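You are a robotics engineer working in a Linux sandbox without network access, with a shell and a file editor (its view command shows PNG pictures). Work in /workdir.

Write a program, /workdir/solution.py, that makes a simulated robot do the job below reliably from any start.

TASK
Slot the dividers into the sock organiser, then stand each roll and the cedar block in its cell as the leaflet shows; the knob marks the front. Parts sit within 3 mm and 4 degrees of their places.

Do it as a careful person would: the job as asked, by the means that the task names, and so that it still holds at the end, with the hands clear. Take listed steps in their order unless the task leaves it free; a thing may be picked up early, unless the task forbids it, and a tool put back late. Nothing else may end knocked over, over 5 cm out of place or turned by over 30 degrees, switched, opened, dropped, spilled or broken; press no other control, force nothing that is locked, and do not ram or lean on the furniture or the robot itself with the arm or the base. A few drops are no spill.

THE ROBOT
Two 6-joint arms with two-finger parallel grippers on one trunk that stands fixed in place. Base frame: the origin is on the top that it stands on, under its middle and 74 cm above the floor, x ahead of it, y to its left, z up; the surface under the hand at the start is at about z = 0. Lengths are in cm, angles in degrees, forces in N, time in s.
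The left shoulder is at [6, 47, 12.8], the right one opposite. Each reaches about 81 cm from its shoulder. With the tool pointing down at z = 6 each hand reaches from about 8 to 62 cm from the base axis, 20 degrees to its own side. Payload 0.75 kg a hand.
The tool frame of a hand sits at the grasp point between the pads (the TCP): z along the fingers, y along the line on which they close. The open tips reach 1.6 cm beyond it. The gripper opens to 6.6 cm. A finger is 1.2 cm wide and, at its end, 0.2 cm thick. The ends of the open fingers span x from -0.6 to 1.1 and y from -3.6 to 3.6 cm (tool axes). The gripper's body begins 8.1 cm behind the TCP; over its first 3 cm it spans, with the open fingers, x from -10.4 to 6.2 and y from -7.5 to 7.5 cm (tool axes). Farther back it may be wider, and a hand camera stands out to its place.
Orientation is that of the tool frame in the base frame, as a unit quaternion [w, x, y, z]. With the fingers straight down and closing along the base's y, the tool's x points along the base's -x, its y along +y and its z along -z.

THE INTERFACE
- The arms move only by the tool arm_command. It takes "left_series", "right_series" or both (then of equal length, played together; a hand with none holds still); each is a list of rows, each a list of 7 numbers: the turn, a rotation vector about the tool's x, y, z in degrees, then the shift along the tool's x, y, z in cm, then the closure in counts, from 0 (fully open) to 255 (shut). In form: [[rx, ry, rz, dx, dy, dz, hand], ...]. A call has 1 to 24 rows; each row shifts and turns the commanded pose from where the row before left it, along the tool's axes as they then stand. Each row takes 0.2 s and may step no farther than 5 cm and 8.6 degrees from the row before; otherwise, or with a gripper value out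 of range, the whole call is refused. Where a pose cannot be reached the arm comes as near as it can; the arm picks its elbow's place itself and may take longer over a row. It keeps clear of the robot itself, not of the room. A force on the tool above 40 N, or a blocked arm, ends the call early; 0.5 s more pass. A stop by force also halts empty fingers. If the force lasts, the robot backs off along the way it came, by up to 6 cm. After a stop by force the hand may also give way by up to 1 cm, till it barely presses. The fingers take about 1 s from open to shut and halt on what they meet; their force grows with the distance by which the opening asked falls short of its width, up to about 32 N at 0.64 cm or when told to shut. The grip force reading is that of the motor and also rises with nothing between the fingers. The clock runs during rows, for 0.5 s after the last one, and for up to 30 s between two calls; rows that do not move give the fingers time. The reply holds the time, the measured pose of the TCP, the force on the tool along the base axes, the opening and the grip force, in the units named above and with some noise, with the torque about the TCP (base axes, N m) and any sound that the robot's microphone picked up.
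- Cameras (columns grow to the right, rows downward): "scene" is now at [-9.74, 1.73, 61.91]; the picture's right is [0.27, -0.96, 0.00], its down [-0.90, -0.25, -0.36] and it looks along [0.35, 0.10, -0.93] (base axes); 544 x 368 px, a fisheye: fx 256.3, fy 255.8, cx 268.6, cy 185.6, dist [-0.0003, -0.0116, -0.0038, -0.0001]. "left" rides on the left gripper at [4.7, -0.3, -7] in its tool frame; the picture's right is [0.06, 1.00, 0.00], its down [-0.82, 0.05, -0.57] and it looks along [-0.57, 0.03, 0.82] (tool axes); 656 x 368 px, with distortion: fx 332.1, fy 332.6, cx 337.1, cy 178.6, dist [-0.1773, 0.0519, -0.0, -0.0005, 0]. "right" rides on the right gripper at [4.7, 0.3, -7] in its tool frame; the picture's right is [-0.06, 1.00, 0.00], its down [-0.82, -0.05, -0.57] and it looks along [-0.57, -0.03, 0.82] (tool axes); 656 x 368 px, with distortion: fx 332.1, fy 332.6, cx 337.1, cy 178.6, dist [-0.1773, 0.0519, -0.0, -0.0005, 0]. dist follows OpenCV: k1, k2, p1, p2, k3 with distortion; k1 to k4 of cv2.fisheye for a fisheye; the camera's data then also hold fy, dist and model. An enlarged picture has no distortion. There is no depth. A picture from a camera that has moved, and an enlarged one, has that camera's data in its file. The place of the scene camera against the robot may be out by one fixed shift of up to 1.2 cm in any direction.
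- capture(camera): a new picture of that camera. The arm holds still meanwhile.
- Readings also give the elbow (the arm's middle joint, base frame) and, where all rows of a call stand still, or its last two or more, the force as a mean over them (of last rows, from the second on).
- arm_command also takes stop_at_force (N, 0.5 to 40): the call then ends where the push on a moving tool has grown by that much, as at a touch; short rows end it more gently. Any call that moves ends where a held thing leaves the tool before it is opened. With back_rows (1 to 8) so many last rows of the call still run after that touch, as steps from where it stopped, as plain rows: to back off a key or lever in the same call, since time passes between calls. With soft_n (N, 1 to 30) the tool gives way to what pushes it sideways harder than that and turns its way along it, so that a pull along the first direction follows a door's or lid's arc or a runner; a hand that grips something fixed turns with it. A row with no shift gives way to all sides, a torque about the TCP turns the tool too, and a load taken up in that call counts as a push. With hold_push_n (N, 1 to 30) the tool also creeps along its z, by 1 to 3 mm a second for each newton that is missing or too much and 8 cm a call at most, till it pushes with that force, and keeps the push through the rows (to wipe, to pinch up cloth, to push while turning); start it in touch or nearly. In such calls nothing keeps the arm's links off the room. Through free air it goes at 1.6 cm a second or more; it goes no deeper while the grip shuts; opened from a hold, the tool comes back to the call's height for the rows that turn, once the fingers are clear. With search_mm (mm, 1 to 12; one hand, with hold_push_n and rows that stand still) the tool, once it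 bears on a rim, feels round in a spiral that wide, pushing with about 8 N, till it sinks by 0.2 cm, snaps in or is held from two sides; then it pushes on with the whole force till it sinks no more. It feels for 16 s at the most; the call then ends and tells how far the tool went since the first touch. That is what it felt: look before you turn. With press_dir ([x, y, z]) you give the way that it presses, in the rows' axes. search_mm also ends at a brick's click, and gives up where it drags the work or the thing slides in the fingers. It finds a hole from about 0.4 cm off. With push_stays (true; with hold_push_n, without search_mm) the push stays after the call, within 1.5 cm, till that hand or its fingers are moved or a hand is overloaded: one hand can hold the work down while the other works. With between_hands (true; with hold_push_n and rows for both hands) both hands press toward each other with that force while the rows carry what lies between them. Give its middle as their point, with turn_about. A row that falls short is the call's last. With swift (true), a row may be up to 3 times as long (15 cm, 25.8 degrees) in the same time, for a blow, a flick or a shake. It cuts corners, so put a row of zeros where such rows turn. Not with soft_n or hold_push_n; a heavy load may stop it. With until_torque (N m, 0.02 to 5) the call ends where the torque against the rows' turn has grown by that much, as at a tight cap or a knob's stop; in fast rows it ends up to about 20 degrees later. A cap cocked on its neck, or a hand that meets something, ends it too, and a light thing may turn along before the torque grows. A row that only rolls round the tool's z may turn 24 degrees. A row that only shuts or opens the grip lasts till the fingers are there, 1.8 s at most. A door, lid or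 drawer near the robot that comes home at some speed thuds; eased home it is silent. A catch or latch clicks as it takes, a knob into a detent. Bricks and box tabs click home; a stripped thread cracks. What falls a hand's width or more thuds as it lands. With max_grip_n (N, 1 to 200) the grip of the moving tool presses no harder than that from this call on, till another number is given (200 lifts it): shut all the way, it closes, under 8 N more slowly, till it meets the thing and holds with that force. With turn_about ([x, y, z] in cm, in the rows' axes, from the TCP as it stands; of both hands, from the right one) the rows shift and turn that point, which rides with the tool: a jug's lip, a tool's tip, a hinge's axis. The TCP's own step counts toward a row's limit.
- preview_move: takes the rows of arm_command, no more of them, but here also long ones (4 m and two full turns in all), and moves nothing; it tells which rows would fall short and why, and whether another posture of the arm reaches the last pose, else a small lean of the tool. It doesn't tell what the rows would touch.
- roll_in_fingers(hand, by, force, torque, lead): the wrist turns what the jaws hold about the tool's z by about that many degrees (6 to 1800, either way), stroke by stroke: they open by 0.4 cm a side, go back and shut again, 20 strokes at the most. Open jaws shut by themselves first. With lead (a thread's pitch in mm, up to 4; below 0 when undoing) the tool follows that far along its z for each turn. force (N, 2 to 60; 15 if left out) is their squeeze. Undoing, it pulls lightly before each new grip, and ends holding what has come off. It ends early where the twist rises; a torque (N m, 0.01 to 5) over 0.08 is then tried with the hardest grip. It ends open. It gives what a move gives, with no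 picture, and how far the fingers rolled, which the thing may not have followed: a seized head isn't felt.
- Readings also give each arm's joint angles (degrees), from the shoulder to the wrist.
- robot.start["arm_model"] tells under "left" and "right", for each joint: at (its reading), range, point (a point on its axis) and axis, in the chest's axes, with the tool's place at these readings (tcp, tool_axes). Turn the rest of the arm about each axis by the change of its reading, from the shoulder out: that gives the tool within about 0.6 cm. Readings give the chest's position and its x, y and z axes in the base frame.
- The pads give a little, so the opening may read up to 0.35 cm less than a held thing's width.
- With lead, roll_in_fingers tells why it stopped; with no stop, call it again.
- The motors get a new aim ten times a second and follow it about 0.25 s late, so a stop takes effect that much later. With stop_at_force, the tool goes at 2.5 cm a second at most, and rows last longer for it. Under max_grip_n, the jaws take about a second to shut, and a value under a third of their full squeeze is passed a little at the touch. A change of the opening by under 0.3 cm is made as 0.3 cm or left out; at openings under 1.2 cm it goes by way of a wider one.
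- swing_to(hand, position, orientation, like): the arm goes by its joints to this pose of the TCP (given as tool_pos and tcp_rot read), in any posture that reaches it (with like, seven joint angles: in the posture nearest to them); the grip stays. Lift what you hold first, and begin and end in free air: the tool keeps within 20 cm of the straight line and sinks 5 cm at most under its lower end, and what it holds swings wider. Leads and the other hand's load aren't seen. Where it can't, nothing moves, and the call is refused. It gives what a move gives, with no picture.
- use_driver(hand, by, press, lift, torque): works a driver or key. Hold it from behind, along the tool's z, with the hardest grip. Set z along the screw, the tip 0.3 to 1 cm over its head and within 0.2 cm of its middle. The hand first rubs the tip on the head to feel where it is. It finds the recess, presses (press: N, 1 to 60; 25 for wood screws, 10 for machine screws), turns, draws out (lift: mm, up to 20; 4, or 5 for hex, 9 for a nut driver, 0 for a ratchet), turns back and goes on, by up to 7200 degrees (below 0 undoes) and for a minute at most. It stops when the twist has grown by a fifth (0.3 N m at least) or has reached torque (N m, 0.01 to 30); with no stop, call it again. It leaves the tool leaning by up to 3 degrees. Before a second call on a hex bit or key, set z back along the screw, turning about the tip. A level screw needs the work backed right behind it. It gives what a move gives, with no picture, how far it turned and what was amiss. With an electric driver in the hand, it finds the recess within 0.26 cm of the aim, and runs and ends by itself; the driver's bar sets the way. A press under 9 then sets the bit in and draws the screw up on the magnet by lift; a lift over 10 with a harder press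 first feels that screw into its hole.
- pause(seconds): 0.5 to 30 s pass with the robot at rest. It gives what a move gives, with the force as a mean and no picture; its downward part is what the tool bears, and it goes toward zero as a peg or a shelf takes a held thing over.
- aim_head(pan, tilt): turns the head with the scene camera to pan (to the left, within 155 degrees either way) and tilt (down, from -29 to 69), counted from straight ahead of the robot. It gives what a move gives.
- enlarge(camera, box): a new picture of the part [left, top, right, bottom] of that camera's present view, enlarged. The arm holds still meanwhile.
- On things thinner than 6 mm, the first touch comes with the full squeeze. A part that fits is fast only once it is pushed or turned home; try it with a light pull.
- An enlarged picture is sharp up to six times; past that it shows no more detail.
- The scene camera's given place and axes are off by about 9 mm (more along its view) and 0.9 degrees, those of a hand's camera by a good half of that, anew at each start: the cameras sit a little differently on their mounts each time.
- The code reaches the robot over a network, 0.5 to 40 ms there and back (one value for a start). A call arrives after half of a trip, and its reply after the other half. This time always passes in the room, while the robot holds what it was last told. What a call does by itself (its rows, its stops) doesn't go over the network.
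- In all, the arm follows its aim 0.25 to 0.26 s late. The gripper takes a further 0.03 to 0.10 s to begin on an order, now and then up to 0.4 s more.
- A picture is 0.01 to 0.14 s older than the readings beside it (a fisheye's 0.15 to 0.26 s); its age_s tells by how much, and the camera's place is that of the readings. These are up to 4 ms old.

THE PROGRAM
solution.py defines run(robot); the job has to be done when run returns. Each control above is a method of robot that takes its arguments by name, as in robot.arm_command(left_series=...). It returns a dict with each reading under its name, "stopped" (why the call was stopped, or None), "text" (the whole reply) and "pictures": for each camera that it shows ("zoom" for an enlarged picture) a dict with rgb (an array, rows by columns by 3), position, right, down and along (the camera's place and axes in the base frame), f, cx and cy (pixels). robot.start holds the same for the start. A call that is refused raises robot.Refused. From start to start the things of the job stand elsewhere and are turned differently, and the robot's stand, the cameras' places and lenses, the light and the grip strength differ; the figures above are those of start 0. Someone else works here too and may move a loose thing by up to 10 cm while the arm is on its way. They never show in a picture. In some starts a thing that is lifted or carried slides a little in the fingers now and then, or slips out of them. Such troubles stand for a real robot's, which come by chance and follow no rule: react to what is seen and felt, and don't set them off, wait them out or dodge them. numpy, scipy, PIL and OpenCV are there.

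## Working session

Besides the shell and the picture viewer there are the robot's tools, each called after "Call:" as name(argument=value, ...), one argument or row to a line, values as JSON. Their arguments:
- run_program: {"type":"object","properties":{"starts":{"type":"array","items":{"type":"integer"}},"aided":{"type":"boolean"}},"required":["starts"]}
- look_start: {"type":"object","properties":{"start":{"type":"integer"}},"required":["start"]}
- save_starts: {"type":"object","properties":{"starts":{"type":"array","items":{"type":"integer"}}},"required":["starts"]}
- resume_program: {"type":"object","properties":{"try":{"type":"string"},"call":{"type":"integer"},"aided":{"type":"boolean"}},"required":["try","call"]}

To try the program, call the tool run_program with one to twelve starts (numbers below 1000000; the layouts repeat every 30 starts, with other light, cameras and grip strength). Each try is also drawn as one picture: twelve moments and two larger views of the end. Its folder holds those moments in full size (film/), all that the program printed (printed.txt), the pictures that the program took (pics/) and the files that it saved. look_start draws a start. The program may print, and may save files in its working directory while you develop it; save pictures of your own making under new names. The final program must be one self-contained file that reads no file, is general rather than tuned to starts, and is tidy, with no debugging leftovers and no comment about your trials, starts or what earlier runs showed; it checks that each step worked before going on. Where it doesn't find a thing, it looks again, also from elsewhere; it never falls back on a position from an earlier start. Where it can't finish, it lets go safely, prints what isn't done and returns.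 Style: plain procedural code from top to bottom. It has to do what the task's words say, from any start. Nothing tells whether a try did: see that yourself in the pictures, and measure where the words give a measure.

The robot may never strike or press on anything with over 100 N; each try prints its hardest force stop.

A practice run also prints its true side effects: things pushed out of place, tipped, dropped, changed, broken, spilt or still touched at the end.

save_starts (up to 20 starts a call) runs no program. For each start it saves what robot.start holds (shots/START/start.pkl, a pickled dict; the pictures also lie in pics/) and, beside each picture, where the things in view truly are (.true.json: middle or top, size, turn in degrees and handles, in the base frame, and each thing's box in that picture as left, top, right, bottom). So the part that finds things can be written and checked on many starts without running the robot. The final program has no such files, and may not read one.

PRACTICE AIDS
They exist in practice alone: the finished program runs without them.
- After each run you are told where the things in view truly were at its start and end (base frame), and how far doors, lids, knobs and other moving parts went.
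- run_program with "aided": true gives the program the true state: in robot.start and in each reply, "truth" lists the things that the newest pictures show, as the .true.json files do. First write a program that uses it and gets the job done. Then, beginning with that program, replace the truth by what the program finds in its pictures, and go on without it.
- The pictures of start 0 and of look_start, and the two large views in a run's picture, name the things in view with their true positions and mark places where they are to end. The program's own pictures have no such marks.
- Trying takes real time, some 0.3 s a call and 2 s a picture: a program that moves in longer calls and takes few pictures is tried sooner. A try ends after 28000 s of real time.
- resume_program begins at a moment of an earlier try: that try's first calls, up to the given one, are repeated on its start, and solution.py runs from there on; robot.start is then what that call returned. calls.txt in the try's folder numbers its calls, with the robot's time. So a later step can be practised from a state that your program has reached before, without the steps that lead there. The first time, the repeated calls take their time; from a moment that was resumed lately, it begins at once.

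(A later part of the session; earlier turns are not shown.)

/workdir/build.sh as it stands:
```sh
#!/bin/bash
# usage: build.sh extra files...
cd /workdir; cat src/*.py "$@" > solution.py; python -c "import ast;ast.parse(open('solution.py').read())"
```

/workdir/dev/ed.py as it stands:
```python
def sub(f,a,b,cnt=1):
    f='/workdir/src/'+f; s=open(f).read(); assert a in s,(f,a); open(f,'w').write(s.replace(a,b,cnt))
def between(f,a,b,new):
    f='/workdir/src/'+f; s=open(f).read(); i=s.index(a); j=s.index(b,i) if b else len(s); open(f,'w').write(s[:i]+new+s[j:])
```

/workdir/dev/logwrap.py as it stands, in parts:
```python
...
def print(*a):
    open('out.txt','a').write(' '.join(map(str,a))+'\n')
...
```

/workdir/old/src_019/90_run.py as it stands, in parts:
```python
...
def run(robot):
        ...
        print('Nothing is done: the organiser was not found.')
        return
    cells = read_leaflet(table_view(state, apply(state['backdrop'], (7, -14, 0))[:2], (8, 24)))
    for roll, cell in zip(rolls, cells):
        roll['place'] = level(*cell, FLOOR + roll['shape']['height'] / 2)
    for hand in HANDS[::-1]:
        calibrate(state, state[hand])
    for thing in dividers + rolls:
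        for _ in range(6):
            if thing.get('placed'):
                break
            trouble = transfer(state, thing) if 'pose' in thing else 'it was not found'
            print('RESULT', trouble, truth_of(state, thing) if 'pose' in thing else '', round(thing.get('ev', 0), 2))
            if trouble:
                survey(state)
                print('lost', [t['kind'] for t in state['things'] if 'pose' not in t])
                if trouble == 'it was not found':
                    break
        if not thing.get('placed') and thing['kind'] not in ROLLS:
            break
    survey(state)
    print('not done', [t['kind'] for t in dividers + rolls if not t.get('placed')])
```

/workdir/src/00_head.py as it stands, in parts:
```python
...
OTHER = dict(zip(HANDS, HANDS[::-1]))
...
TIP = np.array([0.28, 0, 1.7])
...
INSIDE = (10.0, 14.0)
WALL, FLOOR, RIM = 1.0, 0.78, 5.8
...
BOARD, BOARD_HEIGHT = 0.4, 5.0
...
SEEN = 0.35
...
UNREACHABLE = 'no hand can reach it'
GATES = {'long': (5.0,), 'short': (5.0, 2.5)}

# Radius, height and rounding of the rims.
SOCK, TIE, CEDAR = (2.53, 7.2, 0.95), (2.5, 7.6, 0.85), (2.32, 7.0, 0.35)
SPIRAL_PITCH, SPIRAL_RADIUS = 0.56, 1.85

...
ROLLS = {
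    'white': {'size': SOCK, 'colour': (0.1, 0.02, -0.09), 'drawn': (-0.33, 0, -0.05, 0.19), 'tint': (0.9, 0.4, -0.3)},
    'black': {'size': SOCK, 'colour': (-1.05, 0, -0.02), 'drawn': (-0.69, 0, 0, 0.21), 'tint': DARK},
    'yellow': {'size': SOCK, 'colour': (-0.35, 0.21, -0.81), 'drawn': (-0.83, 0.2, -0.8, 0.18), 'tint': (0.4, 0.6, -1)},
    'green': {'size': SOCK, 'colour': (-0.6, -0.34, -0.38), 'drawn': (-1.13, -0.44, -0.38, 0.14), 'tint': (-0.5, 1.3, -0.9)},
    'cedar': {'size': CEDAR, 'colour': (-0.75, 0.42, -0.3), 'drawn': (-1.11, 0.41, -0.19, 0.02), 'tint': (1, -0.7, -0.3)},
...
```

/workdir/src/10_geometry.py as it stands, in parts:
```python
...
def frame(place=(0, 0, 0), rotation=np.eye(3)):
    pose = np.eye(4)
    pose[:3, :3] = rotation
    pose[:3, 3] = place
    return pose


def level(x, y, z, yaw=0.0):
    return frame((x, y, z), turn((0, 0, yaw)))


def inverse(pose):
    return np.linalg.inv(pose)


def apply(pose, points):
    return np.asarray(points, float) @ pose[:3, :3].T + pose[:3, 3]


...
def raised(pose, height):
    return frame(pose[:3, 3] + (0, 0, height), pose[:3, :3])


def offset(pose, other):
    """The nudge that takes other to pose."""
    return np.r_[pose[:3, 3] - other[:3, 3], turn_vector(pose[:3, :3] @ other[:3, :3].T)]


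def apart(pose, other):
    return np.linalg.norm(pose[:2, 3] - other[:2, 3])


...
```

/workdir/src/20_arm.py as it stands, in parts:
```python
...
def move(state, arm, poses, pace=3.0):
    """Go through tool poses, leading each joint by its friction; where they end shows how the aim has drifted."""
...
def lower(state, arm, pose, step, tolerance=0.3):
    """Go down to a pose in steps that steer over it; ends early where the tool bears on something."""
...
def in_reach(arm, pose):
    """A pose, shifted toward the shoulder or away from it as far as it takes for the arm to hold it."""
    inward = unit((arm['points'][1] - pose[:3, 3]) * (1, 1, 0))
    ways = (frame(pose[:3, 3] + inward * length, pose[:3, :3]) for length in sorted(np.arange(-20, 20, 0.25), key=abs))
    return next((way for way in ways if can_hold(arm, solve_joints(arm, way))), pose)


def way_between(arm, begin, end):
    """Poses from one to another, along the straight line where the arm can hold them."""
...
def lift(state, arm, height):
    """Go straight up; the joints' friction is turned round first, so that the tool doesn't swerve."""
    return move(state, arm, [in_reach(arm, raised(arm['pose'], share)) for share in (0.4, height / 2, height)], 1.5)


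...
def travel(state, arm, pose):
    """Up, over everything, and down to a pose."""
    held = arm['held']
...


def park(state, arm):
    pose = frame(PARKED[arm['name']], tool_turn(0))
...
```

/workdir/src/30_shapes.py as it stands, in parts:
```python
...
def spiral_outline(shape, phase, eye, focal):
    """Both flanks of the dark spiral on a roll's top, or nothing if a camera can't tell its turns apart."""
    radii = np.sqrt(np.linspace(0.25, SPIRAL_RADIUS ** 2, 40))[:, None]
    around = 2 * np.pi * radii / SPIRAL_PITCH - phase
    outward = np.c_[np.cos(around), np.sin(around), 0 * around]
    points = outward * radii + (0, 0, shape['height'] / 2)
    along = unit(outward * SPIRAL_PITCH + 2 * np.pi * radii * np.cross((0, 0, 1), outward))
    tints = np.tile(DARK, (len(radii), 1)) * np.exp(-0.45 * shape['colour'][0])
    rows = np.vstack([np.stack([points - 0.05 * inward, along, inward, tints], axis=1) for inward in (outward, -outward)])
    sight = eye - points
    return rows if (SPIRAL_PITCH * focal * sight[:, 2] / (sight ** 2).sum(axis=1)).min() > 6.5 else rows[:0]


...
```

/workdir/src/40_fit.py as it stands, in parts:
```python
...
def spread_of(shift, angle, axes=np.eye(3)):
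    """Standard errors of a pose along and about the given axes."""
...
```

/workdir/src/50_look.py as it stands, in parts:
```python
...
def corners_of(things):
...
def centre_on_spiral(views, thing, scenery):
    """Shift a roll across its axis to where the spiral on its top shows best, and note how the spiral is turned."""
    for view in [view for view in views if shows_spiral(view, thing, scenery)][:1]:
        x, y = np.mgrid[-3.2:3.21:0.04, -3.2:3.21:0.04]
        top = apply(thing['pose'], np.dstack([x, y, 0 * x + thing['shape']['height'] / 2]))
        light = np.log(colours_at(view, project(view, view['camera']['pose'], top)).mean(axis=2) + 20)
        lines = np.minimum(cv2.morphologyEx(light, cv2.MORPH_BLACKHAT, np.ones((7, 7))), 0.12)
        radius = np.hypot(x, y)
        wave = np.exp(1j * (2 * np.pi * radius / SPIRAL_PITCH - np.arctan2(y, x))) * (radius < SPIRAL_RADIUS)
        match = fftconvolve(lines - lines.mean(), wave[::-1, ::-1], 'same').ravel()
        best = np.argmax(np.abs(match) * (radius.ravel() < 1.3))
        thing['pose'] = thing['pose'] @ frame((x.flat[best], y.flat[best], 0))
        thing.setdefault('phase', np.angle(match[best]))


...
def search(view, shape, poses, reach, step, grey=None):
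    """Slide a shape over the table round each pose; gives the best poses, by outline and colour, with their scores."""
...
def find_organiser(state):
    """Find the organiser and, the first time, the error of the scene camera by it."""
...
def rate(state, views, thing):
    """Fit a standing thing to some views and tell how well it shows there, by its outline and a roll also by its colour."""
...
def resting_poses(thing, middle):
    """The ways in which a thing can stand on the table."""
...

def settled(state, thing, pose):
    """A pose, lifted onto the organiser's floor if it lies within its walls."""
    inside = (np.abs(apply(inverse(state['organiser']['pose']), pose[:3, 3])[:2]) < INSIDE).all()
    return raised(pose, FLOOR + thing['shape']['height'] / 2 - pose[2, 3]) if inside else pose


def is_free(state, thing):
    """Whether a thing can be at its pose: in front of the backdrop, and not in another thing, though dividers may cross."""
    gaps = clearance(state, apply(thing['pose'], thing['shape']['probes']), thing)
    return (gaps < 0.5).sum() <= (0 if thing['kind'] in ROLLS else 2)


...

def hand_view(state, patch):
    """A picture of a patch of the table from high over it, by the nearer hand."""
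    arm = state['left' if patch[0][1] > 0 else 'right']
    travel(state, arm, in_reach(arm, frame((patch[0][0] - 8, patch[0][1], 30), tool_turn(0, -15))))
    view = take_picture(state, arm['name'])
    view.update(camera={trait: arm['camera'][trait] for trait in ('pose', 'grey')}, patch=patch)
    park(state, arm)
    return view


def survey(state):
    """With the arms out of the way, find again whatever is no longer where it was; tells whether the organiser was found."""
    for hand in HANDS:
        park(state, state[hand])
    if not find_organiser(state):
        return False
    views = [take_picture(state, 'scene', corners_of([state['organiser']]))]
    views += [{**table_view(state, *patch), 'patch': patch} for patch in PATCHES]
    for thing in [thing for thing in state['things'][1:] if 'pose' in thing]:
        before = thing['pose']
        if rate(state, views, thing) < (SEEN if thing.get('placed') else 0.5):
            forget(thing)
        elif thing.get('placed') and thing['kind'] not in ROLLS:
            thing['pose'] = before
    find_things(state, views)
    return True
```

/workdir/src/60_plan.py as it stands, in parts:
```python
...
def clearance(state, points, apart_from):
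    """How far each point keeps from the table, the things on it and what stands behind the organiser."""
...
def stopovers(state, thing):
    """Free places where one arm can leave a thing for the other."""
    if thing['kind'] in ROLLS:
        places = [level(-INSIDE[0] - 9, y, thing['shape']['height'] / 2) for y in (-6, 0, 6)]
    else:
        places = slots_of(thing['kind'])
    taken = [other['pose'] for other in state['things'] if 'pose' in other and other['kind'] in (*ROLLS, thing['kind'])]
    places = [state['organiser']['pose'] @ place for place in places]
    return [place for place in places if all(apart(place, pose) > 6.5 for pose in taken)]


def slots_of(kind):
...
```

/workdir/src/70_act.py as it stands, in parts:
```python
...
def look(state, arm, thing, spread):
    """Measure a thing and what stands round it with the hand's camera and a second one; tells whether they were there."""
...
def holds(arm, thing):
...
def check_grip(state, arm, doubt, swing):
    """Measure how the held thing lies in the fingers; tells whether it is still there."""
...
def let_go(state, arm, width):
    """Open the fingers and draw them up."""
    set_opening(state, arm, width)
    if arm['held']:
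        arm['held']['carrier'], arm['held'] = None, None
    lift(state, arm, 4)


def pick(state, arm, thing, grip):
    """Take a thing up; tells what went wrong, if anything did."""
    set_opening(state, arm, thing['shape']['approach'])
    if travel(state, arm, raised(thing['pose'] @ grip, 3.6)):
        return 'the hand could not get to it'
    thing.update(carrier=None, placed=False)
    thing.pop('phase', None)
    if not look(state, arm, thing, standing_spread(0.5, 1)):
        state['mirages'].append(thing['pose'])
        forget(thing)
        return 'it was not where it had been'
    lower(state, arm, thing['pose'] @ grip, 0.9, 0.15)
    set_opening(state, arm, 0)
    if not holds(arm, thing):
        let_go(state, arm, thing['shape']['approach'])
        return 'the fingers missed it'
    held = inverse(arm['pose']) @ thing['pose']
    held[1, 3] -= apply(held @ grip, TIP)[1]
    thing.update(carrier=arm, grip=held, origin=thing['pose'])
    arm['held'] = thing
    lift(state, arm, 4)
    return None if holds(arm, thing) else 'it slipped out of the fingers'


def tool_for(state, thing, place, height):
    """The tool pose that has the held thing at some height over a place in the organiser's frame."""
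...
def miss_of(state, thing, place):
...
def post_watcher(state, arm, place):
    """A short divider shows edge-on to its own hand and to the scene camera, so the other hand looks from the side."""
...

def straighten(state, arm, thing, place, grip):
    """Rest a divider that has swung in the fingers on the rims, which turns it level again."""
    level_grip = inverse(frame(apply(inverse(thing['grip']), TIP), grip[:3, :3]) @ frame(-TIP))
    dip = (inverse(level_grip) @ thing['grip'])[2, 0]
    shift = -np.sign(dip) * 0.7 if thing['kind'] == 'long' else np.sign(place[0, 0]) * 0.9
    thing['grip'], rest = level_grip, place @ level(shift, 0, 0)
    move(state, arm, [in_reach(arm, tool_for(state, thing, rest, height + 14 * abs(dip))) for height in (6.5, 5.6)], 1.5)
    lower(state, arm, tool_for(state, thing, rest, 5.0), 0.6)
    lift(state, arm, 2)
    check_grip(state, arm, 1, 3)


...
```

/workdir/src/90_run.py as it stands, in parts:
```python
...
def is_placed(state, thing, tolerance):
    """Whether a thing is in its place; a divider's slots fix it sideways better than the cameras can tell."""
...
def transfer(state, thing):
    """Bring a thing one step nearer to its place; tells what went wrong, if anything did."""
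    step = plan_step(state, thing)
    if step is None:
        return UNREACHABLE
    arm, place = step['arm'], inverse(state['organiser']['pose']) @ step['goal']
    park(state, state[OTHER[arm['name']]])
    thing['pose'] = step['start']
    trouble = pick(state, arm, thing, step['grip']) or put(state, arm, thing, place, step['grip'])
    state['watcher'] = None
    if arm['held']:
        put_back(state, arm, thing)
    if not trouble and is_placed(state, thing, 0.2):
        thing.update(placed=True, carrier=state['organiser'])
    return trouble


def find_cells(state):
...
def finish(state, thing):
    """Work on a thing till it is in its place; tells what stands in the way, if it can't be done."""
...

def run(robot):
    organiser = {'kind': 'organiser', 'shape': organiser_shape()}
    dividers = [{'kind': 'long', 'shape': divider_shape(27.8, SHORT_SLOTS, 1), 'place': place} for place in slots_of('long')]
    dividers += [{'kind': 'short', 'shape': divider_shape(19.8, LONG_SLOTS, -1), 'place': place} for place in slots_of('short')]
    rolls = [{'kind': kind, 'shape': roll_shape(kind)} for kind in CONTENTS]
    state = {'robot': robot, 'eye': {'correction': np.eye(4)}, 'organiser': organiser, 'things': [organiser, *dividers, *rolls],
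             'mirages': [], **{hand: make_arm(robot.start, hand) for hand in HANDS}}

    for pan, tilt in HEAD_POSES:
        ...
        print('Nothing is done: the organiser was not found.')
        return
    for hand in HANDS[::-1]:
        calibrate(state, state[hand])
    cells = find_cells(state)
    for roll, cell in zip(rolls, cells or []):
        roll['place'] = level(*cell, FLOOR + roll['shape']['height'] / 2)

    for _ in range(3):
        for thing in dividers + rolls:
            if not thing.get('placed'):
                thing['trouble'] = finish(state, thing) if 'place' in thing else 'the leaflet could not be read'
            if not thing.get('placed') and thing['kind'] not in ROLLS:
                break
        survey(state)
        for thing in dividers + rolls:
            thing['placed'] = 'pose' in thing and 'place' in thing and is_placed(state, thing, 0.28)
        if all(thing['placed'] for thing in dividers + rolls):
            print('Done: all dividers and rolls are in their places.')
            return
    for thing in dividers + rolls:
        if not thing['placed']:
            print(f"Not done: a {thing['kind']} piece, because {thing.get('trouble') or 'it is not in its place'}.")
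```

```bash
cd /workdir && rm -rf old/src_022 && cp -r src old/src_022 && python3 - <<'E'
exec(open('dev/ed.py').read())
sub('00_head.py',"GATES = {'long': (5.0,), 'short': (5.0, 2.5)}\n","""
# Heights of a divider's middle at which it meets the rims, and at which a short one rests astride the long ones.
ON_RIMS, ASTRIDE = 8.28, 5.78
GATES = {'long': (ON_RIMS,), 'short': (ON_RIMS, ASTRIDE)}
""")
sub('00_head.py',"SPIRAL_PITCH, SPIRAL_RADIUS = 0.56, 1.85","SPIRAL_PITCH, SPIRAL_RADIUS, SPIRAL_DEPTH = 0.56, 1.85, 0.15")
sub('30_shapes.py',"(0, 0, shape['height'] / 2)\n    along","(0, 0, shape['height'] / 2 - SPIRAL_DEPTH)\n    along")
sub('30_shapes.py',".min() > 6.5",".min() > 4.8")
sub('50_look.py',"0 * x + thing['shape']['height'] / 2]","0 * x + thing['shape']['height'] / 2 - SPIRAL_DEPTH]")
between('50_look.py','def is_free','def hand_view','''def is_free(state, thing, pose):
    """Whether a thing can be at a pose: in front of the backdrop, and not in another thing, though dividers may cross."""
    gaps = clearance(state, apply(pose, thing['shape']['probes']), thing)
    return (gaps < 0.5).sum() <= (0 if thing['kind'] in ROLLS else 2)


def likely_poses(state, views, lost):
    """Where lost things of a kind may stand: where views of the table suggest it, where they were last seen, or in slots."""
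    thing, found, poses = lost[0], [], []
    for view, (middle, reach) in ((view, view['patch']) for view in views if 'patch' in view):
        found += search(view, thing['shape'], resting_poses(thing, middle), reach, 0.35, view['camera']['grey'])
    for _, pose in sorted(found, key=lambda candidate: -candidate[0])[:600]:
        pose = settled(state, thing, pose)
        if len(poses) < 4 + 3 * len(lost) and all(apart(pose, other) > 1.5 for other in poses) and is_free(state, thing, pose):
            poses.append(pose)
    poses += [state['organiser']['pose'] @ place for place in slots_of(thing['kind'])]
    return poses + [other['last'] for other in lost if 'last' in other]


def find_things(state, views):
    """Look for the things without a pose; a pose at which a closer look has found nothing counts for less."""
    for kind in dict.fromkeys(thing['kind'] for thing in state['things'] if 'pose' not in thing):
        lost = [thing for thing in state['things'] if thing['kind'] == kind and 'pose' not in thing]
        trials = [{'kind': kind, 'shape': lost[0]['shape'], 'pose': pose} for pose in likely_poses(state, views, lost)]
        for trial in trials:
            rating = rate(state, views, trial)
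            trial['rating'] = rating * 0.7 ** sum(apart(trial['pose'], pose) < 1.5 for pose in state['mirages'])
        for trial in sorted(trials, key=lambda trial: -trial['rating']):
            if lost and trial['rating'] > SEEN and is_free(state, trial, trial['pose']):
                lost.pop(0).update(trial)


def forget(thing):
    thing['last'] = thing['pose']
    for trait in ('pose', 'phase', 'carrier', 'placed'):
        thing.pop(trait, None)


''')
sub('50_look.py',"""            thing['pose'] = before
""","""            thing['pose'] = before @ frame((0, apply(inverse(before), thing['pose'][:3, 3])[1], 0))
""")
sub('60_plan.py',"        places = slots_of(thing['kind'])\n","        places = [level(0, y, ASTRIDE) for y in (-3.5, -1.5, 1.5, 3.5) if thing['kind'] == 'short']\n")
sub('70_act.py',"""    lift(state, arm, 4)
    return None if holds""","""    lift(state, arm, 0.8 if is_astride(thing) else 4)
    return None if holds""")
sub('70_act.py','def pick(','''def is_astride(thing):
    return thing['kind'] == 'short' and ASTRIDE - 1.2 < thing['pose'][2, 3] < ON_RIMS - 0.4


def pick(''')
between('70_act.py','def straighten',None,'''def straighten(state, arm, thing, gate, grip):
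    """Rest a divider that has swung in the fingers on the rims beside a gate, which turns it level again."""
    level_grip = inverse(frame(apply(inverse(thing['grip']), TIP), grip[:3, :3]) @ frame(-TIP))
    dip = (inverse(level_grip) @ thing['grip'])[2, 0]
    shift = -np.sign(dip) * 0.7 if thing['kind'] == 'long' else np.sign(gate[0, 0]) * 0.9
    thing['grip'], rest = level_grip, gate @ level(shift, 0, 0)
    move(state, arm, [in_reach(arm, tool_for(state, thing, rest, height + 14 * abs(dip))) for height in (1.5, 0.6)], 1.5)
    lower(state, arm, tool_for(state, thing, rest, 0), 0.6)
    lift(state, arm, 2)
    check_grip(state, arm, 1, 3)


def enter(state, arm, thing, place, grip, height):
    """Lower a held divider past a height at which it meets slots, trying anew while it catches on them."""
    gate = frame((-0.04 * (thing['kind'] == 'short'), 0, height - place[2, 3])) @ place
    for _ in range(12):
        lower(state, arm, tool_for(state, thing, gate, -0.9), 0.35)
        if not check_grip(state, arm, 0.4, 3):
            return False
        if corners_of([thing])[:, 2].max() < height + BOARD_HEIGHT / 2 - 0.38:
            return True
        lift(state, arm, 2.2 - miss_of(state, thing, gate)[2])
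        if height == ON_RIMS and np.linalg.norm(offset(inverse(thing['grip']), grip)[3:]) > 6:
            straighten(state, arm, thing, gate, grip)
        move(state, arm, [in_reach(arm, tool_for(state, thing, gate, above)) for above in (2.3, 1.5)], 1.5)
        if not check_grip(state, arm, 0.4, 1.5):
            return False
    return False


def bring(state, arm, thing, place):
    """Carry the held thing over a place, which may have moved with the organiser; tells whether it is seen there."""
    above = frame((0.8 * (thing['kind'] == 'short'), 0, FLOOR + thing['shape']['height'] / 2 - place[2, 3])) @ place
    for _ in range(2):
        if travel(state, arm, tool_for(state, thing, above, 7)) or not holds(arm, thing):
            return False
        if thing['kind'] == 'short':
            post_watcher(state, arm, place)
        if check_grip(state, arm, 1, 3):
            return True
        park(state, state[OTHER[arm['name']]])
        find_organiser(state)
    return False


def slide(state, arm, thing, place):
    """Shift a short divider along the long ones to a place; drawing it off them could drag them out of their slots."""
    post_watcher(state, arm, place)
    end = tool_for(state, thing, place, ASTRIDE + 0.9 - place[2, 3])
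    return not move(state, arm, way_between(arm, arm['pose'], end)[1:], 0.8) and check_grip(state, arm, 1, 3)


def put(state, arm, thing, place, grip):
    """Set the held thing down at a place in the organiser's frame; tells what went wrong, if anything did."""
    if not (slide if is_astride(thing) else bring)(state, arm, thing, place):
        return 'it did not get over its place'
    if thing['kind'] in ROLLS:
        lower(state, arm, tool_for(state, thing, place, 1.2), 1.0)
        if not check_grip(state, arm, 0.5, 2):
            return 'it was lost from sight on the way down'
        lower(state, arm, tool_for(state, thing, place, 0.1), 0.4, 0.11)
    else:
        heights = [height for height in GATES[thing['kind']] if place[2, 3] < height - 0.5 < thing['pose'][2, 3]]
        if not all(enter(state, arm, thing, place, grip, height) for height in heights):
            return 'it did not go into its slots'
        lower(state, arm, tool_for(state, thing, place, -0.1), 0.6)
    let_go(state, arm, thing['shape']['release'])
    thing['pose'] = state['organiser']['pose'] @ place
    if not look(state, arm, thing, spread_of((0.2, 0.2, 0.05 if thing['kind'] in ROLLS else 0.3), 0.5)):
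        return 'it was not where it had been put'
    return None


def put_back(state, arm, thing):
    """Leave a thing where it was taken from, or astride where it is, if it is still in the fingers."""
    kept, rest = holds(arm, thing), thing['origin']
    if kept and is_astride(thing):
        rest = raised(thing['pose'], ASTRIDE - thing['pose'][2, 3])
    elif kept:
        travel(state, arm, raised(rest, 3) @ inverse(thing['grip']))
    if kept:
        lower(state, arm, rest @ inverse(thing['grip']), 0.4, 0.15)
    let_go(state, arm, thing['shape']['release'])
    thing['pose'] = rest
    if not kept:
        forget(thing)


''')
sub('90_run.py',"""        thing.update(placed=True, carrier=state['organiser'])
""","""        thing.update(placed=True, carrier=state['organiser'])
        if thing['kind'] not in ROLLS:
            thing['pose'] = state['organiser']['pose'] @ place
""")
between('90_run.py',"    for _ in range(3):\n        for thing in dividers + rolls:","        if all(thing['placed']",'''    for _ in range(6):
        for thing in unplaced(dividers) or unplaced(rolls):
            thing['trouble'] = finish(state, thing) if 'place' in thing else 'the leaflet could not be read'
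            if not thing.get('placed') and thing['kind'] not in ROLLS:
                break
        survey(state)
        for thing in dividers + rolls:
            thing['placed'] = 'pose' in thing and 'place' in thing and is_placed(state, thing, 0.22)
''')
between('90_run.py',"        if all(thing['placed']",None,'''        if not unplaced(dividers + rolls):
            print('Done: all dividers and rolls are in their places.')
            return
    for thing in unplaced(dividers + rolls):
        print(f"Not done: a {thing['kind']} piece, because {thing.get('trouble') or 'it is not in its place'}.")
''')
sub('90_run.py',"def run(robot):",'''def unplaced(things):
    return [thing for thing in things if not thing.get('placed')]


def run(robot):''')
E
grep -n "is_free\|def is_placed" -A0 src/*.py; sed -n 1,12p src/90_run.py; cat dev/t3.py
```

```text
src/50_look.py:224:def is_free(state, thing, pose):
--
src/50_look.py:237:        if len(poses) < 4 + 3 * len(lost) and all(apart(pose, other) > 1.5 for other in poses) and is_free(state, thing, pose):
--
src/50_look.py:252:            if lost and trial['rating'] > SEEN and is_free(state, trial, trial['pose']):
--
src/90_run.py:3:def is_placed(state, thing, tolerance):
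# ---------------------------------------------------------------- the job

def is_placed(state, thing, tolerance):
    """Whether a thing is in its place; a divider's slots fix it sideways better than the cameras can tell."""
    miss = miss_of(state, thing, thing['place'])
    if thing['kind'] in ROLLS:
        return np.linalg.norm(miss[:3]) < tolerance and lean_of(thing['pose']) < 3
    return np.hypot(*miss[:2]) < 0.8 and miss[2] < 0.2 and lean_of(thing['pose']) < 1.5


def transfer(state, thing):
    """Bring a thing one step nearer to its place; tells what went wrong, if anything did."""
exec(open('dev/lib.py').read())
_rate=rate
def rate(st,v,t):
    r=_rate(st,v,t); out.append((t['kind'],round(float(r),2),t['pose'][:2,3].round().tolist())); return r
for d in ('runs/019_start2','runs/019_start3','runs/019_start11'):
    out=[]; t0=time.time()
    R=Fake(d); st=fresh(R); st['mirages']=[]; take_readings(st,R.all[3][2]); find_organiser(st)
    views=[{**table_view(st,*p),'patch':p} for p in PATCHES]
    find_things(st,views)
    print(d,time.time()-t0,[(t['kind'],round(float(t['rating']),2),t['pose'][:2,3].round().tolist()) if 'pose' in t else None for t in st['things'][1:]])
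    got=[(t['kind'],round(float(t['rating']),2)) for t in st['things'][1:] if 'pose' in t]
    print('   false',[o for o in out if o[:2] not in got and o[1]>0.4])
```

```bash
cd /workdir && python3 - <<'E'
exec(open('dev/ed.py').read())
sub('50_look.py',"""                lost.pop(0).update(trial)
""","""                lost.sort(key=lambda thing: apart(thing.get('last', trial['pose']), trial['pose']))
                lost.pop(0).update(trial)
""")
E
python3 dev/t3.py | cut -c1-700; python3 - <<'E'
import pickle,glob,numpy as np
for d in sorted(glob.glob('/workdir/runs/0[012]*')):
    try: log=pickle.load(open(d+'/log.pkl','rb'))
    except Exception as e: continue
    for i,(n,k,r) in enumerate(log):
        if r.get('stopped') and 'left the tool' in r['stopped']:
            h='right' if 'right' in r['stopped'] else 'left'
            p=np.array(r[h+'_tool_pos']); q=log[i-1][2][h+'_tool_pos']
            T=next((r2['truth'] for n2,k2,r2 in log[i:] if n2=='enlarge' and r2.get('truth')),[])
            T2=[t for j in range(i,min(i+12,len(log))) for t in log[j][2].get('truth',[]) if 'tray' not in t['name'] and 'organiser' not in t['name']]
            t=min(T2,key=lambda t:np.linalg.norm(np.array(t['centre'][:2])-p[:2])) if T2 else {}
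            print(d[14:],i,r['stopped'][:18],q,p,t.get('name'),t.get('centre'),t.get('tilt'),{(t['name'],t['tilt']) for t in T2 if t['tilt']>5})
E
```

```text
runs/019_start2 13.085413217544556 [('long', 0.71, [44.0, 25.0]), ('long', 0.61, [40.0, 25.0]), ('short', 0.71, [32.0, 25.0]), ('short', 0.71, [28.0, 25.0]), ('short', 0.6, [36.0, 25.0]), ('white', 0.97, [36.0, -47.0]), ('white', 0.8, [44.0, -31.0]), ('black', 1.0, [44.0, -47.0]), ('black', 0.71, [28.0, -39.0]), ('yellow', 1.09, [28.0, -47.0]), ('green', 0.96, [44.0, -39.0]), ('cedar', 1.16, [36.0, -39.0]), ('purple', 0.71, [28.0, -31.0]), ('red', 1.14, [37.0, -30.0])]
   false [('long', 0.56, [44.0, 27.0]), ('long', 0.51, [44.0, 29.0]), ('long', 0.55, [44.0, 32.0]), ('long', 0.54, [44.0, 23.0]), ('long', 0.53, [44.0, 21.0]), ('long', 0.47, [32.0, 29.0]), ('long', 0.59, [44.0, 18.0]), ('long', 0.43, [32.0, 21.0]), ('short', 0.49, [32.0, 23.0]), ('short', 0.5, [28.0, 23.0]), ('short', 0.48, [28.0, 21.0]), ('short', 0.5, [32.0, 27.0]), ('short', 0.5, [28.0, 27.0]), ('short', 0.48, [32.0, 21.0]), ('short', 0.47, [28.0, 30.0]), ('short', 0.47, [32.0, 29.0]), ('short', 0.47, [32.0, 18.0]), ('short', 0.46, [28.0, 18.0]), ('white', 0.42, [38.0, -49.0]), ('white', 0.43, [46.0, -32.0]), ('black', 0.51, [42.0, -46.0]), ('black', 0.49, [40.0, -44.0])]
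runs/019_start3 13.14993166923523 [('long', 0.64, [43.0, 35.0]), ('long', 0.61, [39.0, 35.0]), ('short', 0.7, [27.0, 34.0]), ('short', 0.67, [31.0, 34.0]), ('short', 0.58, [35.0, 35.0]), ('white', 0.93, [35.0, -37.0]), ('white', 0.72, [43.0, -20.0]), ('black', 0.97, [43.0, -37.0]), ('black', 0.79, [26.0, -29.0]), ('yellow', 1.09, [26.0, -37.0]), ('green', 0.98, [43.0, -29.0]), ('cedar', 1.16, [34.0, -29.0]), ('purple', 0.71, [26.0, -21.0]), ('red', 0.99, [34.0, -21.0])]
   false [('long', 0.45, [43.0, 33.0]), ('long', 0.44, [43.0, 28.0]), ('long', 0.48, [43.0, 42.0]), ('long', 0.46, [43.0, 38.0]), ('long', 0.43, [39.0, 28.0]), ('long', 0.44, [43.0, 31.0]), ('long', 0.44, [27.0, 30.0]), ('short', 0.44, [27.0, 31.0]), ('short', 0.49, [27.0, 37.0]), ('short', 0.42, [31.0, 32.0]), ('short', 0.46, [27.0, 38.0]), ('white', 0.46, [45.0, -21.0]), ('white', 0.43, [48.0, 33.0]), ('white', 0.49, [46.0, 32.0]), ('black', 0.47, [41.0, -36.0]), ('red', 0.66, [34.0, -20.0])]
runs/019_start11 13.253104448318481 [('long', 0.67, [42.0, 30.0]), ('long', 0.61, [38.0, 29.0]), ('short', 0.7, [27.0, 29.0]), ('short', 0.69, [30.0, 29.0]), ('short', 0.59, [34.0, 29.0]), ('white', 0.94, [35.0, -42.0]), ('white', 0.8, [43.0, -26.0]), ('black', 0.94, [43.0, -42.0]), ('black', 0.79, [27.0, -34.0]), ('yellow', 1.09, [27.0, -42.0]), ('green', 1.02, [43.0, -34.0]), ('cedar', 1.17, [35.0, -34.0]), ('purple', 0.74, [27.0, -26.0]), ('red', 1.1, [35.0, -26.0])]
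   false [('long', 0.47, [43.0, 28.0]), ('long', 0.52, [42.0, 32.0]), ('long', 0.51, [43.0, 23.0]), ('long', 0.47, [42.0, 34.0]), ('long', 0.47, [43.0, 25.0]), ('long', 0.5, [42.0, 37.0]), ('long', 0.48, [39.0, 22.0]), ('long', 0.42, [27.0, 25.0]), ('short', 0.46, [31.0, 27.0]), ('short', 0.46, [26.0, 31.0]), ('short', 0.43, [27.0, 25.0]), ('short', 0.44, [30.0, 32.0]), ('short', 0.41, [31.0, 25.0]), ('short', 0.44, [27.0, 22.0]), ('short', 0.46, [26.0, 34.0]), ('short', 0.44, [30.0, 34.0]), ('short', 0.44, [27.0, 26.0]), ('white', 0.48, [45.0, -26.0]), ('white', 0.43, [42.0, -19.0]), ('white', 0.44, [34.0, -41.0]), ('white', 0.44, [40.0, -46.0]), ('black', 0.48, [40.0, -40.0]), ('black', 0.
019_start5 850 stopped in row 7 ( [35.89, -29.04, 6.74] [ 36.25 -29.14  11.06] cedar block [35.7, -29.0, 3.9] 0 set()
020_start4 388 stopped in row 4 ( [44.14, 6.25, 9.16] [44.09  6.05 10.7 ] sock roll [43.8, 5.3, 4.4] 0 set()
020_start4 473 stopped in row 1 ( [18.29, -3.83, 8.07] [19.05 -3.74  8.65] sock roll [18.6, -3.9, 3.6] 0 set()
021_start10 670 stopped in row 7 ( [30.48, -21.02, 7.99] [ 30.49 -21.11  12.21] rolled tie [30.5, -20.9, 4.2] 0 set()
021_start14 499 stopped in row 5 ( [30.81, -33.7, 11.46] [ 30.45 -31.5   17.67] cedar block [30.5, -34.0, 3.9] 0 set()
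```

```bash
cd /workdir && ./build.sh dev/logwrap.py dev/hooks.py && python3 -m pyflakes solution.py 2>/dev/null | head; rm -rf runs/00* runs/01[0-8]*
```

```text
(no output)
```

Call:
run_program(
  starts=[19,17,2,5,22,23],
  aided=true,
)

```text
start 19: the program ran to its end; ended at 387 s after 230 calls; force stops 0; side effects: none; picture: runs/023_start19/film.png
truly, at the start (base frame, cm): sock organiser middle [31.5, -3.0, 4.4], turned -90.0 degrees; long divider middle [38.0, 30.0, 2.9], turned -90.0 degrees; long divider middle [34.0, 30.0, 2.9], turned -90.0 degrees; short divider middle [30.0, 30.0, 2.9], turned -90.0 degrees; short divider middle [26.0, 30.0, 2.9], turned -90.0 degrees; short divider middle [22.0, 30.0, 2.9], turned -90.0 degrees; sock roll middle [30.5, -42.2, 4.0], turned -90.0 degrees; sock roll middle [38.7, -25.8, 4.0], turned -90.0 degrees; sock roll middle [22.3, -34.0, 4.0], turned -90.0 degrees; sock roll middle [38.7, -42.2, 4.0], turned -90.0 degrees; sock roll middle [38.7, -34.0, 4.0], turned -90.0 degrees; sock roll middle [22.3, -42.2, 4.0], turned -90.0 degrees; rolled tie middle [30.5, -25.8, 4.2], turned -90.0 degrees; rolled tie middle [22.3, -25.8, 4.2], turned -90.0 degrees; cedar block middle [30.5, -34.0, 3.9], turned -90.0 degrees; sock tray middle [30.5, -34.0, 0.6], turned -90.0 degrees
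truly, at the end (base frame, cm): sock organiser middle [33.6, -14.2, 4.4], turned -96.0 degrees; long divider middle [31.5, -13.9, 3.3], turned -96.0 degrees; long divider middle [38.1, -14.6, 3.3], turned -96.0 degrees; short divider middle [30.0, 30.0, 2.9], turned -90.0 degrees; short divider middle [33.4, 1.5, 2.5], turned -7.0 degrees; short divider middle [21.9, 30.0, 2.9], turned -90.0 degrees; sock roll middle [29.8, -49.9, 4.0], turned -95.0 degrees; sock roll middle [39.5, -34.3, 4.0], turned -95.0 degrees; sock roll middle [22.4, -40.9, 4.0], turned -96.0 degrees; sock roll middle [38.0, -50.7, 4.0], turned -95.0 degrees; sock roll middle [38.7, -42.4, 4.0], turned -95.0 degrees; sock roll middle [21.5, -49.1, 4.0], turned -96.0 degrees; rolled tie middle [31.3, -33.5, 4.2], turned -95.0 degrees; rolled tie middle [23.2, -32.8, 4.2], turned -96.0 degrees; cedar block middle [30.5, -41.5, 3.9], turned -95.0 degrees; sock tray middle [30.6, -41.7, 0.6], turned -95.0 degrees
truly, parts that move: socket bar switch turns from -6 (shut) to 6 (open) degrees: -6 at the start, -6 to -6 on the way, -6 at the end

start 17: the program ran to its end; ended at 1426 s after 1131 calls; force stops 0; side effects: none; picture: runs/023_start17/film.png
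truly, at the start (base frame, cm): sock organiser middle [36.5, 2.0, 4.4], turned -90.0 degrees; long divider middle [43.8, 34.4, 2.9], turned -88.0 degrees; long divider middle [39.8, 34.2, 2.9], turned -88.0 degrees; short divider middle [35.8, 34.1, 2.9], turned -88.0 degrees; short divider middle [31.8, 33.9, 2.9], turned -88.0 degrees; short divider middle [27.8, 33.8, 2.9], turned -88.0 degrees; sock roll middle [35.5, -37.2, 4.0], turned -90.0 degrees; sock roll middle [43.7, -20.8, 4.0], turned -90.0 degrees; sock roll middle [27.3, -29.0, 4.0], turned -90.0 degrees; sock roll middle [43.7, -37.2, 4.0], turned -90.0 degrees; sock roll middle [43.7, -29.0, 4.0], turned -90.0 degrees; sock roll middle [27.3, -37.2, 4.0], turned -90.0 degrees; rolled tie middle [35.5, -20.8, 4.2], turned -90.0 degrees; rolled tie middle [27.3, -20.8, 4.2], turned -90.0 degrees; cedar block middle [35.5, -29.0, 3.9], turned -90.0 degrees; sock tray middle [35.5, -29.0, 0.6], turned -90.0 degrees
truly, at the end (base frame, cm): sock organiser middle [38.6, -14.6, 4.4], turned -85.0 degrees; long divider middle [43.1, -14.1, 3.3], turned -85.0 degrees; long divider middle [36.4, -14.7, 3.3], turned -85.0 degrees; short divider middle [41.0, 32.7, 2.9], turned -90.0 degrees; short divider middle [37.0, 32.6, 2.9], turned -90.0 degrees; short divider middle [38.3, 1.5, 2.5], turned -178.0 degrees; sock roll middle [39.3, -50.6, 4.0], turned -84.0 degrees; sock roll middle [45.7, -33.4, 4.0], turned -83.0 degrees; sock roll middle [30.2, -43.2, 4.0], turned -85.0 degrees; sock roll middle [47.5, -49.7, 4.0], turned -83.0 degrees; sock roll middle [46.6, -41.5, 4.0], turned -83.0 degrees; sock roll middle [31.0, -51.4, 4.0], turned -85.0 degrees; rolled tie middle [37.5, -34.2, 4.2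], turned -84.0 degrees; rolled tie middle [29.3, -35.1, 4.2], turned -84.0 degrees; cedar block middle [38.4, -42.2, 3.9], turned -84.0 degrees; sock tray middle [38.4, -42.5, 0.6], turned -84.0 degrees

start 2: the program ran to its end; ended at 1536 s after 1085 calls; force stops 0; side effects: none; picture: runs/023_start2/film.png
truly, at the start (base frame, cm): sock organiser middle [36.5, -8.0, 4.4], turned -90.0 degrees; long divider middle [43.0, 25.0, 2.9], turned -90.0 degrees; long divider middle [39.0, 25.0, 2.9], turned -90.0 degrees; short divider middle [35.0, 25.0, 2.9], turned -90.0 degrees; short divider middle [31.0, 25.0, 2.9], turned -90.0 degrees; short divider middle [27.0, 25.0, 2.9], turned -90.0 degrees; sock roll middle [35.5, -47.2, 4.0], turned -90.0 degrees; sock roll middle [43.7, -30.8, 4.0], turned -90.0 degrees; sock roll middle [27.3, -39.0, 4.0], turned -90.0 degrees; sock roll middle [43.7, -47.2, 4.0], turned -90.0 degrees; sock roll middle [43.7, -39.0, 4.0], turned -90.0 degrees; sock roll middle [27.3, -47.2, 4.0], turned -90.0 degrees; rolled tie middle [36.1, -29.4, 4.2], turned -89.0 degrees; rolled tie middle [27.3, -30.8, 4.2], turned -90.0 degrees; cedar block middle [35.5, -39.0, 3.9], turned -90.0 degrees; divider tray middle [35.0, 25.0, 1.0], turned -90.0 degrees
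truly, at the end (base frame, cm): sock organiser middle [38.1, -19.3, 4.4], turned -85.0 degrees; long divider middle [42.6, -18.7, 3.3], turned -85.0 degrees; long divider middle [36.0, -19.4, 3.3], turned -85.0 degrees; short divider middle [41.0, 22.4, 2.9], turned -90.0 degrees; short divider middle [37.0, 22.3, 2.9], turned -90.0 degrees; short divider middle [40.0, -3.0, 2.5], turned -175.0 degrees; sock roll middle [38.2, -55.3, 4.0], turned -84.0 degrees; sock roll middle [44.6, -38.1, 4.0], turned -84.0 degrees; sock roll middle [29.1, -48.0, 4.0], turned -84.0 degrees; sock roll middle [46.4, -54.4, 4.0], turned -84.0 degrees; sock roll middle [45.5, -46.2, 4.0], turned -83.0 degrees; sock roll middle [30.0, -56.2, 4.0], turned -84.0 degrees; rolled tie middle [36.9, -37.5, 4.2], turned -84.0 degrees; rolled tie middle [28.3, -39.8, 4.2], turned -84.0 degrees; cedar block middle [37.3, -47.0, 3.9], turned -84.0 degrees; sock tray middle [37.4, -47.1, 0.6], turned -84.0 degrees
truly, parts that move: socket bar switch turns from -6 (shut) to 6 (open) degrees: -6 at the start, -6 to -6 on the way, -6 at the end

start 5: the program ran to its end; ended at 1474 s after 1139 calls; force stops 0; side effects: none; picture: runs/023_start5/film.png
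truly, at the start (base frame, cm): sock organiser middle [36.5, 2.0, 4.4], turned -90.0 degrees; long divider middle [43.0, 35.0, 2.9], turned -90.0 degrees; long divider middle [39.0, 35.0, 2.9], turned -90.0 degrees; short divider middle [35.0, 35.0, 2.9], turned -90.0 degrees; short divider middle [31.0, 35.0, 2.9], turned -90.0 degrees; short divider middle [27.0, 35.0, 2.9], turned -90.0 degrees; sock roll middle [35.5, -37.2, 4.0], turned -90.0 degrees; sock roll middle [43.7, -20.8, 4.0], turned -90.0 degrees; sock roll middle [27.3, -29.0, 4.0], turned -90.0 degrees; sock roll middle [43.7, -37.2, 4.0], turned -90.0 degrees; sock roll middle [43.7, -29.0, 4.0], turned -90.0 degrees; sock roll middle [27.3, -37.2, 4.0], turned -90.0 degrees; rolled tie middle [35.5, -20.8, 4.2], turned -90.0 degrees; rolled tie middle [27.3, -20.8, 4.2], turned -90.0 degrees; cedar block middle [35.5, -29.0, 3.9], turned -90.0 degrees; sock tray middle [35.5, -29.0, 0.6], turned -90.0 degrees
truly, at the end (base frame, cm): sock organiser middle [38.9, -14.5, 4.4], turned -86.0 degrees; long divider middle [43.5, -14.2, 3.3], turned -86.0 degrees; long divider middle [36.8, -14.5, 3.3], turned -86.0 degrees; short divider middle [41.0, 33.0, 2.9], turned -90.0 degrees; short divider middle [37.0, 32.9, 2.9], turned -90.0 degrees; short divider middle [38.4, 1.7, 2.5], turned -178.0 degrees; sock roll middle [38.7, -50.4, 4.0], turned -85.0 degrees; sock roll middle [45.5, -33.4, 4.0], turned -85.0 degrees; sock roll middle [29.8, -42.9, 4.0], turned -86.0 degrees; sock roll middle [46.9, -49.8, 4.0], turned -85.0 degrees; sock roll middle [46.2, -41.6, 4.0], turned -85.0 degrees; sock roll middle [30.4, -51.1, 4.0], turned -86.0 degrees; rolled tie middle [37.3, -34.1, 4.2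], turned -86.0 degrees; rolled tie middle [29.2, -34.7, 4.2], turned -86.0 degrees; cedar block middle [38.0, -42.1, 3.9], turned -86.0 degrees; sock tray middle [38.0, -42.3, 0.6], turned -85.0 degrees
truly, parts that move: socket bar switch turns from -6 (shut) to 6 (open) degrees: -6 at the start, -6 to -6 on the way, -6 at the end

start 22: the program ran to its end; ended at 424 s after 256 calls; force stops 0; side effects: none; picture: runs/023_start22/film.png
truly, at the start (base frame, cm): sock organiser middle [36.5, 2.0, 4.4], turned -90.0 degrees; long divider middle [44.6, 33.9, 2.9], turned -90.0 degrees; long divider middle [40.6, 33.9, 2.9], turned -90.0 degrees; short divider middle [36.6, 33.9, 2.9], turned -90.0 degrees; short divider middle [32.6, 33.9, 2.9], turned -90.0 degrees; short divider middle [28.6, 34.0, 2.9], turned -90.0 degrees; sock roll middle [35.5, -37.2, 4.0], turned -90.0 degrees; sock roll middle [43.7, -20.8, 4.0], turned -90.0 degrees; sock roll middle [27.3, -29.0, 4.0], turned -90.0 degrees; sock roll middle [43.7, -37.2, 4.0], turned -90.0 degrees; sock roll middle [43.7, -29.0, 4.0], turned -90.0 degrees; sock roll middle [27.3, -37.2, 4.0], turned -90.0 degrees; rolled tie middle [35.5, -20.8, 4.2], turned -90.0 degrees; rolled tie middle [27.3, -20.8, 4.2], turned -90.0 degrees; cedar block middle [35.5, -29.0, 3.9], turned -90.0 degrees; sock tray middle [35.5, -29.0, 0.6], turned -90.0 degrees
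truly, at the end (base frame, cm): sock organiser middle [38.3, -18.2, 4.4], turned -83.0 degrees; long divider middle [42.8, -17.6, 3.3], turned -84.0 degrees; long divider middle [36.2, -18.3, 3.3], turned -84.0 degrees; short divider middle [41.0, 32.3, 2.9], turned -90.0 degrees; short divider middle [37.0, 32.2, 2.9], turned -90.0 degrees; short divider middle [37.9, -1.7, 2.3], turned -173.0 degrees; sock roll middle [40.0, -54.0, 4.0], turned -83.0 degrees; sock roll middle [46.0, -36.7, 4.0], turned -82.0 degrees; sock roll middle [30.7, -46.9, 4.0], turned -83.0 degrees; sock roll middle [48.2, -53.0, 4.0], turned -82.0 degrees; sock roll middle [47.1, -44.8, 4.0], turned -82.0 degrees; sock roll middle [31.8, -55.1, 4.0], turned -83.0 degrees; rolled tie middle [37.9, -37.8, 4.2], turned -83.0 degrees; rolled tie middle [29.7, -38.8, 4.2], turned -83.0 degrees; cedar block middle [38.9, -45.8, 3.9], turned -83.0 degrees; sock tray middle [38.9, -46.0, 0.6], turned -83.0 degrees
truly, parts that move: socket bar switch turns from -6 (shut) to 6 (open) degrees: -6 at the start, -6 to -6 on the way, -6 at the end

start 23: the program ran to its end; ended at 431 s after 251 calls; force stops 1, the hardest at 40 N; side effects: none; picture: runs/023_start23/film.png
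truly, at the start (base frame, cm): sock organiser middle [31.6, 1.8, 4.4], turned -90.0 degrees; long divider middle [39.5, 33.8, 2.9], turned -91.0 degrees; long divider middle [35.5, 33.9, 2.9], turned -91.0 degrees; short divider middle [31.5, 33.9, 2.9], turned -91.0 degrees; short divider middle [27.5, 34.0, 2.9], turned -91.0 degrees; short divider middle [23.5, 34.0, 2.9], turned -91.0 degrees; sock roll middle [30.5, -37.2, 4.0], turned -90.0 degrees; sock roll middle [38.7, -20.8, 4.0], turned -90.0 degrees; sock roll middle [22.3, -29.0, 4.0], turned -90.0 degrees; sock roll middle [38.7, -37.2, 4.0], turned -90.0 degrees; sock roll middle [38.7, -29.0, 4.0], turned -90.0 degrees; sock roll middle [22.3, -37.2, 4.0], turned -90.0 degrees; rolled tie middle [30.5, -20.8, 4.2], turned -90.0 degrees; rolled tie middle [22.3, -20.8, 4.2], turned -90.0 degrees; cedar block middle [30.5, -29.0, 3.9], turned -90.0 degrees; sock tray middle [30.5, -29.0, 0.6], turned -90.0 degrees
truly, at the end (base frame, cm): sock organiser middle [33.5, -18.2, 4.4], turned -84.0 degrees; long divider middle [31.3, -18.4, 3.3], turned -83.0 degrees; long divider middle [37.9, -17.6, 3.3], turned -84.0 degrees; short divider middle [36.0, 32.1, 2.9], turned -90.0 degrees; short divider middle [32.0, 32.0, 2.9], turned -90.0 degrees; short divider middle [33.5, -2.6, 2.5], turned -172.0 degrees; sock roll middle [35.0, -54.1, 4.0], turned -83.0 degrees; sock roll middle [41.0, -36.7, 4.0], turned -82.0 degrees; sock roll middle [25.7, -47.0, 4.0], turned -83.0 degrees; sock roll middle [43.2, -53.0, 4.0], turned -82.0 degrees; sock roll middle [42.1, -44.9, 4.0], turned -82.0 degrees; sock roll middle [26.8, -55.2, 4.0], turned -83.0 degrees; rolled tie middle [32.9, -37.8, 4.2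], turned -83.0 degrees; rolled tie middle [24.7, -38.9, 4.2], turned -83.0 degrees; cedar block middle [33.9, -45.8, 3.9], turned -83.0 degrees; sock tray middle [33.9, -46.0, 0.6], turned -83.0 degrees
truly, parts that move: socket bar switch turns from -6 (shut) to 6 (open) degrees: -6 at the start, -6 to -6 on the way, -6 at the end
```

```bash
cd /workdir && grep -v "rate\|fit@" runs/023_start22/out.txt | awk '/^===== [0-9]* short/{f=1} f' | head -16 | cut -c1-150
```

```text
===== 118 short l c12.5 al-6.0 ti15 yaw89>-1 [27. 34.]>[36. -5.]
look 123 short est [-9.29 31.84  2.9 ] lean 0.0 err [-0.09 -0.06  0.  ] tilt 0 sup 0.84 
  lowered 128 [ 0.08 -0.09 -0.08  0.05 -0.07  0.03] [ 0.4 -1.7  4.4]
LOOKFAIL 138 short est [ 0.83 -5.3   6.03] lean 1.9 err [-2.61 -5.34  2.73] tilt 0 sup 0.31 slid [0. 0. 0.]
LOOKFAIL 140 short est [ 0.83 -5.3   6.03] lean 1.9 err [-2.61 -5.34  2.73] tilt 0 sup 0.58 slid [0. 0. 0.]
PUT_BACK 140
  lowered 142 [ 0.05 -0.02  0.23  0.03 -0.1  -0.21] [-3.4 10.3 12.6]
RESULT 144 it did not get over its place False short est [ 0.83 -5.3   5.78] lean 1.9 err [-2.51 -5.35  2.48] tilt 0
SURVEY 155 True lost ['short', 'yellow']
HAND_VIEW 155
HAND_VIEW 158
HAND_VIEW 163
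SURVEY 172 True lost ['short', 'yellow']
HAND_VIEW 172
HAND_VIEW 175
HAND_VIEW 180
```

```bash
cd /workdir && python3 - <<'E'
exec(open('dev/ed.py').read())
between('70_act.py','def is_astride','def pick(','''def is_astride(state, thing, pose):
    """Whether a thing, at that pose, is a short divider half way down on the long ones."""
    return thing['kind'] == 'short' and is_inside(state, pose) and ASTRIDE - 1.2 < pose[2, 3] < ON_RIMS - 0.4


''')
sub('70_act.py',"0.8 if is_astride(thing) else 4","0.8 if is_astride(state, thing, thing['origin']) else 4")
sub('70_act.py',"(slide if is_astride(thing) else bring)","(slide if is_astride(state, thing, thing['origin']) else bring)")
sub('70_act.py',"if kept and is_astride(thing):","if kept and is_astride(state, thing, thing['pose']):")
between('50_look.py','def settled','def is_free','''def is_inside(state, pose):
    return (np.abs(apply(inverse(state['organiser']['pose']), pose[:3, 3])[:2]) < INSIDE).all()


def settled(state, thing, pose):
    """A pose, lifted onto the organiser's floor if it lies within its walls."""
    return raised(pose, FLOOR + thing['shape']['height'] / 2 - pose[2, 3]) if is_inside(state, pose) else pose


''')
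E
./build.sh dev/logwrap.py dev/hooks.py; rm -rf runs/023*
```

```text
(no output)
```

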